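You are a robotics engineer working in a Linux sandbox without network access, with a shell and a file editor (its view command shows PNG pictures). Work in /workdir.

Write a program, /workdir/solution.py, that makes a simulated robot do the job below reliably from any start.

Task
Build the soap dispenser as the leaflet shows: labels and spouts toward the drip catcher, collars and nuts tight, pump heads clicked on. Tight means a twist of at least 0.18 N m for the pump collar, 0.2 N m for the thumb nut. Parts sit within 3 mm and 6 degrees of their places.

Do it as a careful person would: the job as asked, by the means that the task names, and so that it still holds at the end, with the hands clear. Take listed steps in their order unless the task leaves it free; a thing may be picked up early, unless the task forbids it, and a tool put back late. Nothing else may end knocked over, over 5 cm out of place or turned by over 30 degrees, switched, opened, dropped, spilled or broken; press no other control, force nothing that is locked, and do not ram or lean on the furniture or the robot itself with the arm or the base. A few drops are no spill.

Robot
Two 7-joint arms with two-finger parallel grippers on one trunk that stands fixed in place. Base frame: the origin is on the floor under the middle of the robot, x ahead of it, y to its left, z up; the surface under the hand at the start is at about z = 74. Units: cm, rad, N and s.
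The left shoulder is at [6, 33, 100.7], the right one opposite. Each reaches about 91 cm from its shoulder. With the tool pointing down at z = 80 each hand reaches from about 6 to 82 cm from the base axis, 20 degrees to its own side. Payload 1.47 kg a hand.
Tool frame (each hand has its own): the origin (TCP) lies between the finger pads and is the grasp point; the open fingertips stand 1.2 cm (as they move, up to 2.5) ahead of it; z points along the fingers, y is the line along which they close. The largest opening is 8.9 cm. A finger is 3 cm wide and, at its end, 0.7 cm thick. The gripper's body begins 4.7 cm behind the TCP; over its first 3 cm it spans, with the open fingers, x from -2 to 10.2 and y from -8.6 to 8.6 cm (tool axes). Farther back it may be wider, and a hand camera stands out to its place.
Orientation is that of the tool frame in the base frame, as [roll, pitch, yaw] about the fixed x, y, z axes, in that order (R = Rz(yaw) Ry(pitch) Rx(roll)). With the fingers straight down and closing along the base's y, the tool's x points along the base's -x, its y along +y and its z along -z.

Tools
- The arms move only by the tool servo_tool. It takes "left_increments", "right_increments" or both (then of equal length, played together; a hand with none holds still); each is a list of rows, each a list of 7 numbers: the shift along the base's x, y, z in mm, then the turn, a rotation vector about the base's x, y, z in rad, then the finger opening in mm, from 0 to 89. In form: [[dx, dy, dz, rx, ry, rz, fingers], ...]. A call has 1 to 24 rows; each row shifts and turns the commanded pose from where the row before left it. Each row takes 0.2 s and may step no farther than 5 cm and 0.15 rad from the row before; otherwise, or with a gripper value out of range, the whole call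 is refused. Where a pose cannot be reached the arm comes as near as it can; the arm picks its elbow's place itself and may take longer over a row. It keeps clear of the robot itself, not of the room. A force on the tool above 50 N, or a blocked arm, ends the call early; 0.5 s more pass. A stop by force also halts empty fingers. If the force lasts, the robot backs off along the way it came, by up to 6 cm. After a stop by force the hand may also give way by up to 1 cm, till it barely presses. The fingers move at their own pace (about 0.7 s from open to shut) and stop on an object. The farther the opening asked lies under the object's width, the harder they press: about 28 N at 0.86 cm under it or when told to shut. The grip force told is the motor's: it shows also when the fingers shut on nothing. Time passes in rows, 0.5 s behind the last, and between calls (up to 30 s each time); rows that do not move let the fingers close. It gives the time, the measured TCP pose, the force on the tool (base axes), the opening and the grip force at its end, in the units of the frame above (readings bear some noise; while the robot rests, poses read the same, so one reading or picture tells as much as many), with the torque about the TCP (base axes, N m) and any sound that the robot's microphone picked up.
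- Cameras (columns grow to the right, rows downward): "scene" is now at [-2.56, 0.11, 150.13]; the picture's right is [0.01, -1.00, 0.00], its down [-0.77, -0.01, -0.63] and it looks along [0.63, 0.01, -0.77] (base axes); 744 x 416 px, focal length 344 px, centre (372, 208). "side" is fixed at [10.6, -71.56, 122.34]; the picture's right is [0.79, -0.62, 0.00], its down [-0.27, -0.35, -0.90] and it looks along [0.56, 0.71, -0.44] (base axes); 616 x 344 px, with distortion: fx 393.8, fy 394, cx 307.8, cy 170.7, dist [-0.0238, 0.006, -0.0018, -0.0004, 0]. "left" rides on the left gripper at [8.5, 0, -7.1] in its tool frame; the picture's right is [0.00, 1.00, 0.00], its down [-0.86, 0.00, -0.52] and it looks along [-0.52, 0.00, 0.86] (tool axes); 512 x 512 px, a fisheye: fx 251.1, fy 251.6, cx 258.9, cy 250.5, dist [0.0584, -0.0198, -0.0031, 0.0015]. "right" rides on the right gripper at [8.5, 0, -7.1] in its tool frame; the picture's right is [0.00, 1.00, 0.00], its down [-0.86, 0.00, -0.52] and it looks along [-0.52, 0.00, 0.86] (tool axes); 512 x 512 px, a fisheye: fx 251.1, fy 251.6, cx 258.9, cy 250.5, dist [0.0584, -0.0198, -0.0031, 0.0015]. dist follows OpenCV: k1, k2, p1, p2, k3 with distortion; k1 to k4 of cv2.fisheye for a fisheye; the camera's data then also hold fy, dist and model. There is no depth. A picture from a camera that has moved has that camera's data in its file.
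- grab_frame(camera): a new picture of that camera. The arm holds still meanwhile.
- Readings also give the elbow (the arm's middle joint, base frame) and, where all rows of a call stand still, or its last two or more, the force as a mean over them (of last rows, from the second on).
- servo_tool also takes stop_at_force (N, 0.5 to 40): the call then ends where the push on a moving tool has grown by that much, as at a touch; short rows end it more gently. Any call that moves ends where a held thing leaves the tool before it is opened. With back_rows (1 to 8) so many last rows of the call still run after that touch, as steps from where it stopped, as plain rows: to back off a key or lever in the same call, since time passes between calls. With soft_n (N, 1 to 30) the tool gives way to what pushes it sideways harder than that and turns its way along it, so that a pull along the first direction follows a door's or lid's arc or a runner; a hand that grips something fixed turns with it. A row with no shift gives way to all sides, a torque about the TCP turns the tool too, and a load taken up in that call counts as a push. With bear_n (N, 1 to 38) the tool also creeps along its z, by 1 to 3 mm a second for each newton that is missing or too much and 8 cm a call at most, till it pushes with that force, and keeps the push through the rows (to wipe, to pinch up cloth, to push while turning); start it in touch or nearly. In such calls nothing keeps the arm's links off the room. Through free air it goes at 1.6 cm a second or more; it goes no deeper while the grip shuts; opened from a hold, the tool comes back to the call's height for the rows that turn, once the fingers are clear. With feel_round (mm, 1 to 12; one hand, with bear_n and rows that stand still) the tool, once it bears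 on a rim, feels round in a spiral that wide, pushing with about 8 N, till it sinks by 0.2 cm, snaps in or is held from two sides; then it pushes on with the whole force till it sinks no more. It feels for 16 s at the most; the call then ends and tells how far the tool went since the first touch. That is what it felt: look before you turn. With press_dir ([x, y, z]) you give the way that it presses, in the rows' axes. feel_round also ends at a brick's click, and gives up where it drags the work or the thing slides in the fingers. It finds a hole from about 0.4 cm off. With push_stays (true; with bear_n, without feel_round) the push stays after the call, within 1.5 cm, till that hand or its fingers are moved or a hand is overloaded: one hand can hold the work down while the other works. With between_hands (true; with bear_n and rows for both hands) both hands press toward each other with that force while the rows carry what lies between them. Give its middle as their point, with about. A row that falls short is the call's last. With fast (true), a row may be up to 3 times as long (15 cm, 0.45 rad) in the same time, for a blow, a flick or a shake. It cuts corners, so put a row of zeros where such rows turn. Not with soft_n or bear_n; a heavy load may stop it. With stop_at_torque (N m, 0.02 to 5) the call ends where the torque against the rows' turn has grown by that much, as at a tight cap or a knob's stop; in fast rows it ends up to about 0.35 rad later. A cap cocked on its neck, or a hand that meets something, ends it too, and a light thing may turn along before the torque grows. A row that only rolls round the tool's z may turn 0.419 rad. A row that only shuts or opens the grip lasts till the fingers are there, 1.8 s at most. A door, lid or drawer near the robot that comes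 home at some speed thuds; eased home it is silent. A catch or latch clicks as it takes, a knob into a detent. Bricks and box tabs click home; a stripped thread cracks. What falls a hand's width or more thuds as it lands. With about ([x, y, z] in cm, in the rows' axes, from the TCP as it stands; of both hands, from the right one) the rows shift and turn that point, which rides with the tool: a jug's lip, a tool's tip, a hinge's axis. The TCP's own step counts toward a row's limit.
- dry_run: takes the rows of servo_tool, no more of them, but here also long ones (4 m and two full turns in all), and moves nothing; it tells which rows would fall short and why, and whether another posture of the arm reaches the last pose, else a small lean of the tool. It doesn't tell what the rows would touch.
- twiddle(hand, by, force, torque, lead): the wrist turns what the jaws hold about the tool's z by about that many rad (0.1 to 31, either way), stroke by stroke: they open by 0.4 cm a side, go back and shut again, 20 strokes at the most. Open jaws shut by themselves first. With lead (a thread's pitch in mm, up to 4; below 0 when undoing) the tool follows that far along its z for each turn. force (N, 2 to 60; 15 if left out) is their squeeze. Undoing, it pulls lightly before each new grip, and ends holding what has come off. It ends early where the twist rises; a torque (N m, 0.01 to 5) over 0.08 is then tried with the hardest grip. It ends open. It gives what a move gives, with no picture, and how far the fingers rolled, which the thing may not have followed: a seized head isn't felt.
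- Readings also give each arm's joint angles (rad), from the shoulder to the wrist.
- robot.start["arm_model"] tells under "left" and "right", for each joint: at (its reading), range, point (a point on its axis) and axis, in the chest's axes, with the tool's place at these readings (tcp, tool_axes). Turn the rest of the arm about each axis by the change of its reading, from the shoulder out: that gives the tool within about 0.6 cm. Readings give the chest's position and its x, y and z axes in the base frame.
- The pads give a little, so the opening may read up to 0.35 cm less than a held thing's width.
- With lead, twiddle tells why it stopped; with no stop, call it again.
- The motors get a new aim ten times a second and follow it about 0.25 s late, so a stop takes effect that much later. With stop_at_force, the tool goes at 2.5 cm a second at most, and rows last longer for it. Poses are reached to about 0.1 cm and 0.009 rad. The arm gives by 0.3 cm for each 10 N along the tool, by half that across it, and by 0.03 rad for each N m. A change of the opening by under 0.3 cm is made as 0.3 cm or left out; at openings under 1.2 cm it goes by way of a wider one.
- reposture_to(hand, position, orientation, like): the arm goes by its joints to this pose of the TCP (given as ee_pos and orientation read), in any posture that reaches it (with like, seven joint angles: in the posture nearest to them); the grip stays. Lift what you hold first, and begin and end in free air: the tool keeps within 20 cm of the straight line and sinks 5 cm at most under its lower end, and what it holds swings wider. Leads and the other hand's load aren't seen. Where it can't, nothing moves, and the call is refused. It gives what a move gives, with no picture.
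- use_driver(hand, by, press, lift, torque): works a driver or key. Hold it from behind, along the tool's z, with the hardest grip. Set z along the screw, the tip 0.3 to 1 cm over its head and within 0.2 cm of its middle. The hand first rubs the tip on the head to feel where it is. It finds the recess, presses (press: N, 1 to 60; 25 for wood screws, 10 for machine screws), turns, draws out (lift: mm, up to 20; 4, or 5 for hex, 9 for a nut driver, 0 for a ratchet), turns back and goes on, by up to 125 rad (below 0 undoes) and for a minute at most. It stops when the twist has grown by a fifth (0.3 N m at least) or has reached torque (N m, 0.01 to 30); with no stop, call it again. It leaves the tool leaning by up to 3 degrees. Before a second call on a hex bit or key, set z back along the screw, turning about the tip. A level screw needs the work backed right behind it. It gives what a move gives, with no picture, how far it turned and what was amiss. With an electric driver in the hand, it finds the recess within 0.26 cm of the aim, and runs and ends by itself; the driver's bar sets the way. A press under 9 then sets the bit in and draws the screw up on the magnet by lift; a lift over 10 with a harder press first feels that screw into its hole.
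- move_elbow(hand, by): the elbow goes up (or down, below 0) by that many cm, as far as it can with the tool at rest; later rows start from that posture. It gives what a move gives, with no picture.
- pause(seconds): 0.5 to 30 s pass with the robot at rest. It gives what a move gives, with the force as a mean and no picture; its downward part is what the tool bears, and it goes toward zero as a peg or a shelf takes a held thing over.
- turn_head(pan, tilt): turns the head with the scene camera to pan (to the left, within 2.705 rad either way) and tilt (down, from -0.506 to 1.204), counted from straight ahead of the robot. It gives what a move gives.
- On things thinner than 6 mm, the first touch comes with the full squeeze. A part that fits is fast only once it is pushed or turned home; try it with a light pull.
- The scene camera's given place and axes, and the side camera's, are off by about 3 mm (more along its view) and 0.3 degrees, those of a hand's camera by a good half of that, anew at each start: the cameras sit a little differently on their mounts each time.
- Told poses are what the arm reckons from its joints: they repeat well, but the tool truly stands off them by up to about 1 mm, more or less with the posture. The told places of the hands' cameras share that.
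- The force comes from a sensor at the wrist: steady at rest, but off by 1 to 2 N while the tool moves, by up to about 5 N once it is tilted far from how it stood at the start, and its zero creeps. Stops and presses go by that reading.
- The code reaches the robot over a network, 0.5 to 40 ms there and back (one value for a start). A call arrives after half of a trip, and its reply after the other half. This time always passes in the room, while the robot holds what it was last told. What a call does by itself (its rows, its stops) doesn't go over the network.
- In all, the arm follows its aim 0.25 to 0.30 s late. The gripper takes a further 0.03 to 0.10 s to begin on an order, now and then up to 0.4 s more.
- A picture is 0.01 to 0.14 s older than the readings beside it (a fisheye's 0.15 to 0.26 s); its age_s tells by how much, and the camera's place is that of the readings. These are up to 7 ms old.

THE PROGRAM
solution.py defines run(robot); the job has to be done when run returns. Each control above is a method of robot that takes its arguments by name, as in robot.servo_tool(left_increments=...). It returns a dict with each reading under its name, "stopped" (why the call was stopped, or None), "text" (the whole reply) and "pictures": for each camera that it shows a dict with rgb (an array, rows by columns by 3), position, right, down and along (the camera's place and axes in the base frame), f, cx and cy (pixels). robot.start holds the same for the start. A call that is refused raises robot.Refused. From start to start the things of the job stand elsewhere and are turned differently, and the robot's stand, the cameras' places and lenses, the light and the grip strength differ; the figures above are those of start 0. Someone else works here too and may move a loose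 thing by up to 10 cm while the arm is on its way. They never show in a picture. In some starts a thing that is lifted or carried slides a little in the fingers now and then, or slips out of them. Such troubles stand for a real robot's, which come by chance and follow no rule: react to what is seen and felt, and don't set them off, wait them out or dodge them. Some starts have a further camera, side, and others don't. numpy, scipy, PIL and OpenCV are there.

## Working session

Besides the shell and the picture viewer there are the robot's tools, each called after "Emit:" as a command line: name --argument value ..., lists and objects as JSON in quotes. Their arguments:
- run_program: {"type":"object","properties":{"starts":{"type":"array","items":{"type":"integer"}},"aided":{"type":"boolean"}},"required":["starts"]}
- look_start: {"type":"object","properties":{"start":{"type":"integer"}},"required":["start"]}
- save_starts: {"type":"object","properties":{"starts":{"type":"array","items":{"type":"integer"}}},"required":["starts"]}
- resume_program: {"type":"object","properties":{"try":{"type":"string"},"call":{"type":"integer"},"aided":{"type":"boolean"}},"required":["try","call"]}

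Start 0 reads:
clock: 0.0
left_ee_pos: [38.39, 7.8, 106.56]
left_orientation: [-3.142, 0.0, -3.14]
left_ft_force: [0.0, 0.0, 0.0]
left_torque: [0.0, 0.0, 0.0]
left_grip_width: 8.87
left_grip_force: 0.1
left_joint angles: [0.695, -0.234, -0.03, 2.004, -0.007, 1.372, -2.473]
left_elbow: [4.8, 34.19, 130.4]
right_ee_pos: [39.64, -23.87, 106.26]
right_orientation: [3.141, 0.0, 3.14]
right_ft_force: [0.0, 0.0, 0.0]
right_torque: [0.0, 0.0, 0.0]
right_grip_width: 8.87
right_grip_force: 0.0
right_joint angles: [1.318, -0.686, -0.756, 2.168, -0.449, 1.517, -2.426]
right_elbow: [5.61, -48.99, 125.81]
chest position: [0.01, -0.0, 100.71]
chest axes: [[1.0, 0.0004, 0.0], [-0.0004, 1.0, 0.0], [0.0, 0.0, 1.0]]
head pan, tilt: [0.014, 0.883]
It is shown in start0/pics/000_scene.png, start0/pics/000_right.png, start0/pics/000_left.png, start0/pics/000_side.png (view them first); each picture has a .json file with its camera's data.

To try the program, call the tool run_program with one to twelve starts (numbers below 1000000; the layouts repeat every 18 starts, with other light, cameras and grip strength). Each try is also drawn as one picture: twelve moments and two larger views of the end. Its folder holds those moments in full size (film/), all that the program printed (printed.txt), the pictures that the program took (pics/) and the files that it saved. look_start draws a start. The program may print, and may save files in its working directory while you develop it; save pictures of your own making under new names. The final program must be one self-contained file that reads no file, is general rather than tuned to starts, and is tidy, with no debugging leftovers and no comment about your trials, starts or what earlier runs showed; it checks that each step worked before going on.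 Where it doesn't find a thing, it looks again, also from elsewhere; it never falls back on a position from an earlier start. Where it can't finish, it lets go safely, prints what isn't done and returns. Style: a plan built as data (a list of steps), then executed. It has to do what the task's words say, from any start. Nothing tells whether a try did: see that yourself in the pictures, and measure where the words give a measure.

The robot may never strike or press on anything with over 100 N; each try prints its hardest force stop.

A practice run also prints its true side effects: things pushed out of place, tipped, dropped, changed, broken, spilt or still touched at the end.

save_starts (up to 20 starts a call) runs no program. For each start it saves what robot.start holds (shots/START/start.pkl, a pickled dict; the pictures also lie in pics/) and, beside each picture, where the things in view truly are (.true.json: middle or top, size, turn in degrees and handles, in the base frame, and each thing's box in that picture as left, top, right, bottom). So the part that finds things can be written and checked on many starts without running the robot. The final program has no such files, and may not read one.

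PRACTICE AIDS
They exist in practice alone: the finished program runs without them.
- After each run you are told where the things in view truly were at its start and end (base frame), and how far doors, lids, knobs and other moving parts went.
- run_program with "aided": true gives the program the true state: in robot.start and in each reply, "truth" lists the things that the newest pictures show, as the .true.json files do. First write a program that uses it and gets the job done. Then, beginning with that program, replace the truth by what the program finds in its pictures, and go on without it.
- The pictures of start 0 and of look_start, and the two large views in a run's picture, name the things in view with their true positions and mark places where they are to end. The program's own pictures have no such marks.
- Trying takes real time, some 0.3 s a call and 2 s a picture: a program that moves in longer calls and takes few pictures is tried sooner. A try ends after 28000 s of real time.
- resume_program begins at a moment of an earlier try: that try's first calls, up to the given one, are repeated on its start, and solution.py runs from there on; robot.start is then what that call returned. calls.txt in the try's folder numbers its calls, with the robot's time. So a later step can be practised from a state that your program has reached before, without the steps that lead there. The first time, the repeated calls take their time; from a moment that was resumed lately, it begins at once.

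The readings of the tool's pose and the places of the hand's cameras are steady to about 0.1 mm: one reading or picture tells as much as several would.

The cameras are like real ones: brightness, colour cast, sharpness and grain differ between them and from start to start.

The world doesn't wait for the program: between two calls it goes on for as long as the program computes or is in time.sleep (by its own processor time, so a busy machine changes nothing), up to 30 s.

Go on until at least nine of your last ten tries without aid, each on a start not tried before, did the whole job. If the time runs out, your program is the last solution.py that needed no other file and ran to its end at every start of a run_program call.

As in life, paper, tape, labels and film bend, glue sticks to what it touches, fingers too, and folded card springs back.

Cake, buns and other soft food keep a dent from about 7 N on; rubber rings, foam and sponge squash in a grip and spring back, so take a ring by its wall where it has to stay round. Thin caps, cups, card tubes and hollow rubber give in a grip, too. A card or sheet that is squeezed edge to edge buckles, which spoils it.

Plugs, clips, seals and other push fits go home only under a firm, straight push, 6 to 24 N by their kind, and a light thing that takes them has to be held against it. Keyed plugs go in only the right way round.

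```bash
cd /workdir; ls -laR . | head -50; nproc; free -g; python3 -c "import numpy, scipy, cv2, PIL; print(numpy.__version__, scipy.__version__, cv2.__version__, PIL.__version__)"; python3 --version
```

```text
.:
total 16
drwxr-xr-x  4 agent agent 4096 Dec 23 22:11 .
drwxr-xr-x 22 root  root  4096 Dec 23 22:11 ..
drwxr-xr-x  2 agent agent 4096 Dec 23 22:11 pics
drwxr-xr-x  3 agent agent 4096 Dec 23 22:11 start0

./pics:
total 8
drwxr-xr-x 2 agent agent 4096 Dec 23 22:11 .
drwxr-xr-x 4 agent agent 4096 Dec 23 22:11 ..

./start0:
total 12
drwxr-xr-x 3 agent agent 4096 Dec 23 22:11 .
drwxr-xr-x 4 agent agent 4096 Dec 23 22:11 ..
drwxr-xr-x 2 agent agent 4096 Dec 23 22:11 pics

./start0/pics:
total 1404
drwxr-xr-x 2 agent agent   4096 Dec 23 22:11 .
drwxr-xr-x 3 agent agent   4096 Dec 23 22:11 ..
-rw-r--r-- 1 agent agent    269 Jan  1  1970 000_left.json
-rw-r--r-- 1 agent agent 311510 Jan  1  1970 000_left.png
-rw-r--r-- 1 agent agent    270 Jan  1  1970 000_right.json
-rw-r--r-- 1 agent agent 323472 Jan  1  1970 000_right.png
-rw-r--r-- 1 agent agent    194 Jan  1  1970 000_scene.json
-rw-r--r-- 1 agent agent 447705 Jan  1  1970 000_scene.png
-rw-r--r-- 1 agent agent    274 Jan  1  1970 000_side.json
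-rw-r--r-- 1 agent agent 323409 Jan  1  1970 000_side.png
2
               total        used        free      shared  buff/cache   available
Mem:               3           0           3           0           0           3
Swap:              0           0           0
2.3.5 1.16.1 4.12.0 12.3.0
Python 3.13.15
```

View /workdir/start0/pics/000_scene.png

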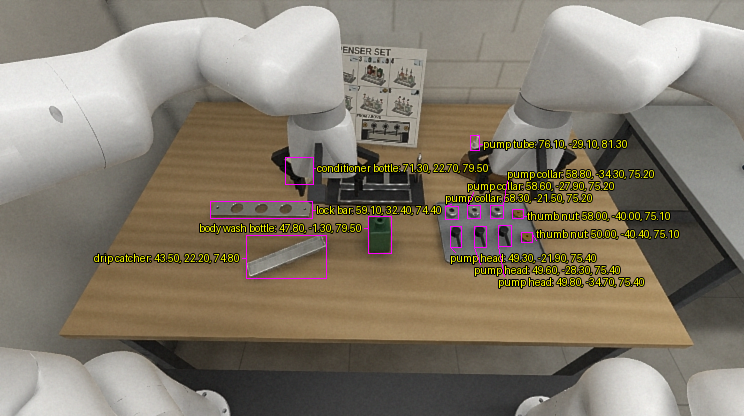

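View /workdir/start0/pics/000_right.png

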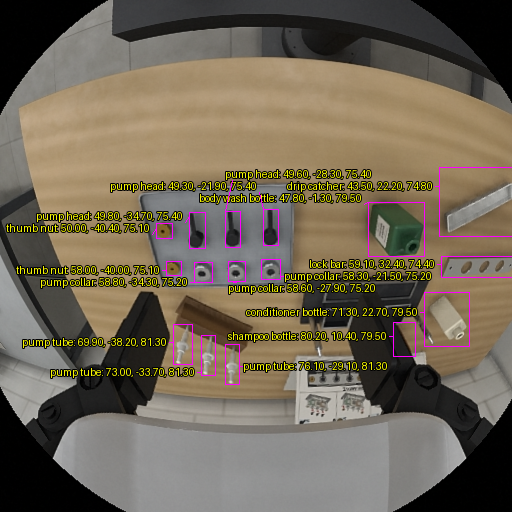

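View /workdir/start0/pics/000_left.png

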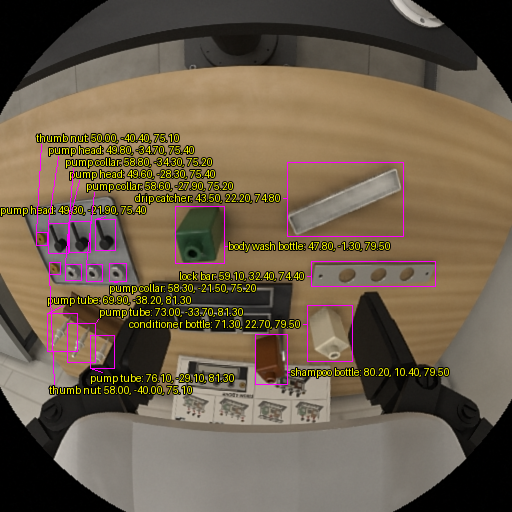

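View /workdir/start0/pics/000_side.png

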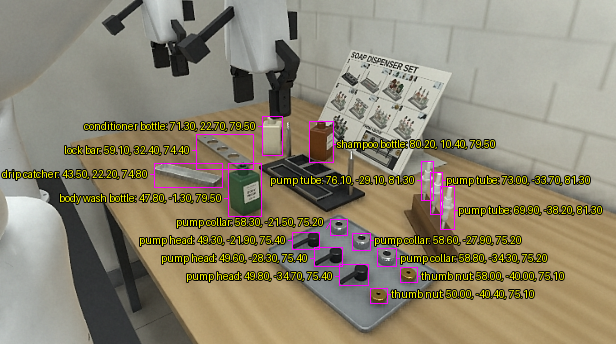

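Emit:
save_starts --starts '[0,1,2,3,4,5,6,7,8,9,10,11,12,13,14,15,16,17]'

```text
shots/0: start.pkl, pics/000_scene.true.json, pics/000_right.true.json, pics/000_left.true.json, pics/000_side.true.json
shots/1: start.pkl, pics/000_scene.true.json, pics/000_right.true.json, pics/000_left.true.json, pics/000_side.true.json
shots/2: start.pkl, pics/000_scene.true.json, pics/000_right.true.json, pics/000_left.true.json, pics/000_side.true.json
shots/3: start.pkl, pics/000_scene.true.json, pics/000_right.true.json, pics/000_left.true.json, pics/000_side.true.json
shots/4: start.pkl, pics/000_scene.true.json, pics/000_right.true.json, pics/000_left.true.json, pics/000_side.true.json
shots/5: start.pkl, pics/000_scene.true.json, pics/000_right.true.json, pics/000_left.true.json, pics/000_side.true.json
shots/6: start.pkl, pics/000_scene.true.json, pics/000_right.true.json, pics/000_left.true.json, pics/000_side.true.json
shots/7: start.pkl, pics/000_scene.true.json, pics/000_right.true.json, pics/000_left.true.json, pics/000_side.true.json
shots/8: start.pkl, pics/000_scene.true.json, pics/000_right.true.json, pics/000_left.true.json, pics/000_side.true.json
shots/9: start.pkl, pics/000_scene.true.json, pics/000_right.true.json, pics/000_left.true.json, pics/000_side.true.json
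shots/10: start.pkl, pics/000_scene.true.json, pics/000_right.true.json, pics/000_left.true.json, pics/000_side.true.json
shots/11: start.pkl, pics/000_scene.true.json, pics/000_right.true.json, pics/000_left.true.json, pics/000_side.true.json
shots/12: start.pkl, pics/000_scene.true.json, pics/000_right.true.json, pics/000_left.true.json, pics/000_side.true.json
shots/13: start.pkl, pics/000_scene.true.json, pics/000_right.true.json, pics/000_left.true.json, pics/000_side.true.json
shots/14: start.pkl, pics/000_scene.true.json, pics/000_right.true.json, pics/000_left.true.json, pics/000_side.true.json
shots/15: start.pkl, pics/000_scene.true.json, pics/000_right.true.json, pics/000_left.true.json, pics/000_side.true.json
shots/16: start.pkl, pics/000_scene.true.json, pics/000_right.true.json, pics/000_left.true.json, pics/000_side.true.json
shots/17: start.pkl, pics/000_scene.true.json, pics/000_right.true.json, pics/000_left.true.json, pics/000_side.true.json
```

```bash
cd /workdir; cat start0/pics/*.json; ls -R shots | head -40
```

```text
{"position": [29.88, 7.73, 113.55], "right": [-0.0013, 1.0, 0.0007], "down": [0.8565, 0.0008, 0.5162], "along": [0.5162, 0.0013, -0.8565], "f": 251.1, "cx": 258.9, "cy": 250.5, "fy": 251.6, "dist": [0.0584, -0.0198, -0.0031, 0.0015], "model": "fisheye", "age_s": 0.208}{"position": [31.11, -23.83, 113.32], "right": [0.0009, 1.0, 0.0016], "down": [0.8571, -0.0016, 0.5152], "along": [0.5152, 0.001, -0.8571], "f": 251.1, "cx": 258.9, "cy": 250.5, "fy": 251.6, "dist": [0.0584, -0.0198, -0.0031, 0.0015], "model": "fisheye", "age_s": 0.255}{"position": [-2.56, 0.11, 150.13], "right": [0.0149, -0.9999, 0.0], "down": [-0.773, -0.0115, -0.6343], "along": [0.6342, 0.0095, -0.7731], "f": 343.9, "cx": 372.0, "cy": 208.0, "age_s": 0.039}{"position":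 [10.6, -71.56, 122.34], "right": [0.7857, -0.6186, 0.0], "down": [-0.272, -0.3454, -0.8982], "along": [0.5556, 0.7057, -0.4397], "f": 393.8, "cx": 307.8, "cy": 170.7, "fy": 394.0, "dist": [-0.0238, 0.006, -0.0018, -0.0004, 0], "model": "radial", "age_s": 0.099}shots:
0
1
10
11
12
13
14
15
16
17
2
3
4
5
6
7
8
9

shots/0:
pics
start.pkl

shots/0/pics:
000_left.json
000_left.png
000_left.true.json
000_right.json
000_right.png
000_right.true.json
000_scene.json
000_scene.png
000_scene.true.json
000_side.json
000_side.png
000_side.true.json

shots/1:
pics
```

```bash
cd /workdir; cat shots/0/pics/000_right.true.json; echo; python3 -c "
import pickle
d=pickle.load(open('shots/0/start.pkl','rb'))
for k,v in d.items():
    if k=='pictures':
        for c,p in v.items(): print(c,{a:(b if a!='rgb' else b.shape) for a,b in p.items()})
    else: print(k,':',v)
"
```

```text
{"time_s": 0.0, "things": [{"name": "shampoo bottle", "centre": [80.2, 10.4, 79.5], "size": [5.4, 5.4, 11.0], "yaw": 24.0, "tilt": 0, "foot_top_z": [74.0, 85.0], "box": [393, 322, 415, 356]}, {"name": "pump tube", "centre": [76.1, -29.1, 81.3], "size": [2.4, 2.4, 13.5], "yaw": 56.0, "tilt": 0, "foot_top_z": [74.6, 88.1], "box": [225, 344, 239, 384]}, {"name": "conditioner bottle", "centre": [71.3, 22.7, 79.5], "size": [5.4, 5.4, 11.0], "yaw": 49.0, "tilt": 0, "foot_top_z": [74.0, 85.0], "box": [424, 292, 469, 346]}, {"name": "pump tube", "centre": [73.0, -33.7, 81.3], "size": [2.4, 2.4, 13.5], "yaw": 56.0, "tilt": 0, "foot_top_z": [74.6, 88.1], "box": [201, 335, 215, 375]}, {"name": "body wash bottle", "centre": [47.8, -1.3, 79.5], "size": [5.4, 5.4, 11.0], "yaw": 4.0, "tilt": 0, "foot_top_z": [74.0, 85.0], "box": [368, 202, 424, 256]}, {"name": "pump tube", "centre": [69.9, -38.2, 81.3], "size": [2.4, 2.4, 13.5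], "yaw": 56.0, "tilt": 0, "foot_top_z": [74.6, 88.1], "box": [173, 324, 192, 364]}, {"name": "lock bar", "centre": [59.1, 32.4, 74.4], "size": [28.0, 5.0, 0.9], "yaw": -90.0, "tilt": 0, "foot_top_z": [74.0, 74.9], "box": [441, 256, 516, 277]}, {"name": "drip catcher", "centre": [43.5, 22.2, 74.8], "size": [20.0, 4.0, 1.6], "yaw": -63.0, "tilt": 0, "foot_top_z": [74.0, 75.6], "box": [439, 167, 516, 236]}, {"name": "pump collar", "centre": [58.3, -21.5, 75.2], "size": [3.2, 3.2, 1.7], "yaw": 92.0, "tilt": 0, "foot_top_z": [74.4, 76.1], "box": [261, 259, 280, 279]}, {"name": "pump head", "centre": [49.3, -21.9, 75.4], "size": [2.4, 6.4, 2.1], "yaw": -88.0, "tilt": 0, "foot_top_z": [74.4, 76.5], "box": [263, 209, 278, 245]}, {"name": "pump collar", "centre": [58.6, -27.9, 75.2], "size": [3.2, 3.2, 1.7], "yaw": 92.0, "tilt": 0, "foot_top_z": [74.4, 76.1], "box": [228, 261, 245, 281]}, {"name": "pump head", "centre": [49.6, -28.3, 75.4], "size": [2.4, 6.4, 2.1], "yaw": -88.0, "tilt": 0, "foot_top_z": [74.4, 76.5], "box": [225, 211, 240, 247]}, {"name": "pump collar", "centre": [58.8, -34.3, 75.2], "size": [3.2, 3.2, 1.7], "yaw": 92.0, "tilt": 0, "foot_top_z": [74.4, 76.1], "box": [194, 262, 212, 282]}, {"name": "pump head", "centre": [49.8, -34.7, 75.4], "size": [2.4, 6.4, 2.1], "yaw": -88.0, "tilt": 0, "foot_top_z": [74.4, 76.5], "box": [189, 212, 205, 248]}, {"name": "thumb nut", "centre": [58.0, -40.0, 75.1], "size": [2.5, 2.5, 1.4], "yaw": 92.0, "tilt": 0, "foot_top_z": [74.4, 75.8], "box": [166, 261, 181, 275]}, {"name": "thumb nut", "centre": [50.0, -40.4, 75.1], "size": [2.5, 2.5, 1.4], "yaw": 92.0, "tilt": 0, "foot_top_z": [74.4, 75.8], "box": [156, 223, 172, 238]}]}
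stopped : None
text : clock: 0.0
left_ee_pos: [38.39, 7.8, 106.56]
left_orientation: [-3.142, 0.0, -3.14]
left_ft_force: [0.0, 0.0, 0.0]
left_torque: [0.0, 0.0, 0.0]
left_grip_width: 8.87
left_grip_force: 0.1
left_joint angles: [0.695, -0.234, -0.03, 2.004, -0.007, 1.372, -2.473]
left_elbow: [4.8, 34.19, 130.4]
right_ee_pos: [39.64, -23.87, 106.26]
right_orientation: [3.141, 0.0, 3.14]
right_ft_force: [0.0, 0.0, 0.0]
right_torque: [0.0, 0.0, 0.0]
right_grip_width: 8.87
right_grip_force: 0.0
right_joint angles: [1.318, -0.686, -0.756, 2.168, -0.449, 1.517, -2.426]
right_elbow: [5.61, -48.99, 125.81]
chest position: [0.01, -0.0, 100.71]
chest axes: [[1.0, 0.0004, 0.0], [-0.0004, 1.0, 0.0], [0.0, 0.0, 1.0]]
head pan, tilt: [0.014, 0.883]
clock : 0.0
left_ee_pos : [38.39, 7.8, 106.56]
left_orientation : [-3.142, 0.0, -3.14]
left_ft_force : [0.0, 0.0, 0.0]
left_torque : [0.0, 0.0, 0.0]
left_grip_width : 8.87
left_grip_force : 0.1
left_joint angles : [0.695, -0.234, -0.03, 2.004, -0.007, 1.372, -2.473]
left_elbow : [4.8, 34.19, 130.4]
right_ee_pos : [39.64, -23.87, 106.26]
right_orientation : [3.141, 0.0, 3.14]
right_ft_force : [0.0, 0.0, 0.0]
right_torque : [0.0, 0.0, 0.0]
right_grip_width : 8.87
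right_grip_force : 0.0
right_joint angles : [1.318, -0.686, -0.756, 2.168, -0.449, 1.517, -2.426]
right_elbow : [5.61, -48.99, 125.81]
chest position : [0.01, -0.0, 100.71]
chest axes : [[1.0, 0.0004, 0.0], [-0.0004, 1.0, 0.0], [0.0, 0.0, 1.0]]
head pan, tilt : [0.014, 0.883]
scene {'position': array([-2.5600e+00,  1.1000e-01,  1.5013e+02]), 'right': array([ 0.0149, -0.9999,  0.    ]), 'down': array([-0.773 , -0.0115, -0.6343]), 'along': array([ 0.6342,  0.0095, -0.7731]), 'f': 343.9, 'cx': 372.0, 'cy': 208.0, 'age_s': 0.039, 'rgb': (416, 744, 3)}
right {'position': array([ 31.11, -23.83, 113.32]), 'right': array([9.0e-04, 1.0e+00, 1.6e-03]), 'down': array([ 0.8571, -0.0016,  0.5152]), 'along': array([ 0.5152,  0.001 , -0.8571]), 'f': 251.1, 'cx': 258.9, 'cy': 250.5, 'fy': 251.6, 'dist': array([ 0.0584, -0.0198, -0.0031,  0.0015]), 'model': 'fisheye', 'age_s': 0.255, 'rgb': (512, 512, 3)}
left {'position': array([ 29.88,   7.73, 113.55]), 'right': array([-1.3e-03,  1.0e+00,  7.0e-04]), 'down': array([8.565e-01, 8.000e-04, 5.162e-01]), 'along': array([ 0.5162,  0.0013, -0.8565]), 'f': 251.1, 'cx': 258.9, 'cy': 250.5, 'fy': 251.6, 'dist': array([ 0.0584, -0.0198, -0.0031,  0.0015]), 'model': 'fisheye', 'age_s': 0.208, 'rgb': (512, 512, 3)}
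side {'position': array([ 10.6 , -71.56, 122.34]), 'right': array([ 0.7857, -0.6186,  0.    ]), 'down': array([-0.272 , -0.3454, -0.8982]), 'along': array([ 0.5556,  0.7057, -0.4397]), 'f': 393.8, 'cx': 307.8, 'cy': 170.7, 'fy': 394.0, 'dist': array([-0.0238,  0.006 , -0.0018, -0.0004,  0.    ]), 'model': 'radial', 'age_s': 0.099, 'rgb': (344, 616, 3)}
arm_model : {'left': {'at': [0.69464, -0.23335, -0.02915, 2.00311, -0.00663, 1.37113, -2.47331], 'range': [[-3.05433, 3.05433], [-2.02458, 2.05949], [-3.05433, 3.05433], [-0.05236, 3.15905], [-3.05433, 3.05433], [-1.65806, 3.10669], [-3.05433, 3.05433]], 'point': [[6.0, 33.0, 0.0], [6.0, 33.0, 0.0], [0.79, 37.34, 28.51], [4.82, 34.19, 29.72], [32.42, 12.49, 30.54], [32.42, 12.49, 30.54], [38.39, 7.78, 20.85]], 'axis': [[0.0, 0.0, -1.0], [0.6401, 0.7683, 0.0], [0.1777, -0.148, -0.9729], [0.618, 0.7861, -0.0067], [-0.7698, 0.6069, 0.1977], [0.6191, 0.7853, -0.0003], [-0.0004, 0.0006, 1.0]], 'slides': [False, False, False, False, False, False, False], 'tcp': [38.39, 7.77, 5.87], 'tool_axes': [[-1.0, -0.0008, -0.0004], [-0.0008, 1.0, -0.0006], [0.0004, -0.0006, -1.0]]}, 'right': {'at': [1.31842, -0.68574, -0.75503, 2.16752, -0.4489, 1.51756, -2.42548], 'range': [[-3.05433, 3.05433], [-2.02458, 2.05949], [-3.05433, 3.05433], [-0.05236, 3.15905], [-3.05433, 3.05433], [-1.65806, 3.10669], [-3.05433, 3.05433]], 'point': [[6.0, -33.0, 0.0], [6.0, -33.0, 0.0], [1.37, -50.97, 22.68], [5.59, -49.0, 25.1], [33.91, -28.88, 30.23], [33.91, -28.88, 30.23], [39.64, -23.9, 20.53]], 'axis': [[0.0, 0.0, 1.0], [-0.9683, 0.2497, 0.0], [-0.1581, -0.6132, 0.774], [-0.5727, 0.6955, 0.434], [0.7542, 0.6545, -0.0536], [-0.6554, 0.7553, 0.0007], [-0.0007, 0.0003, -1.0]], 'slides': [False, False, False, False, False, False, False], 'tcp': [39.63, -23.89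, 5.55], 'tool_axes': [[-1.0, 0.0013, 0.0007], [0.0013, 1.0, 0.0003], [-0.0007, 0.0003, -1.0]]}}
```

```bash
cd /workdir; mkdir -p v; python3 -c "
from PIL import Image
for k in range(3):
    W=Image.new('RGB',(744*2,416*3))
    for i in range(6):
        s=k*6+i
        W.paste(Image.open(f'shots/{s}/pics/000_scene.png'),((i%2)*744,(i//2)*416))
    W.save(f'v/scenes{k}.png')
"
```

```text
(no output)
```

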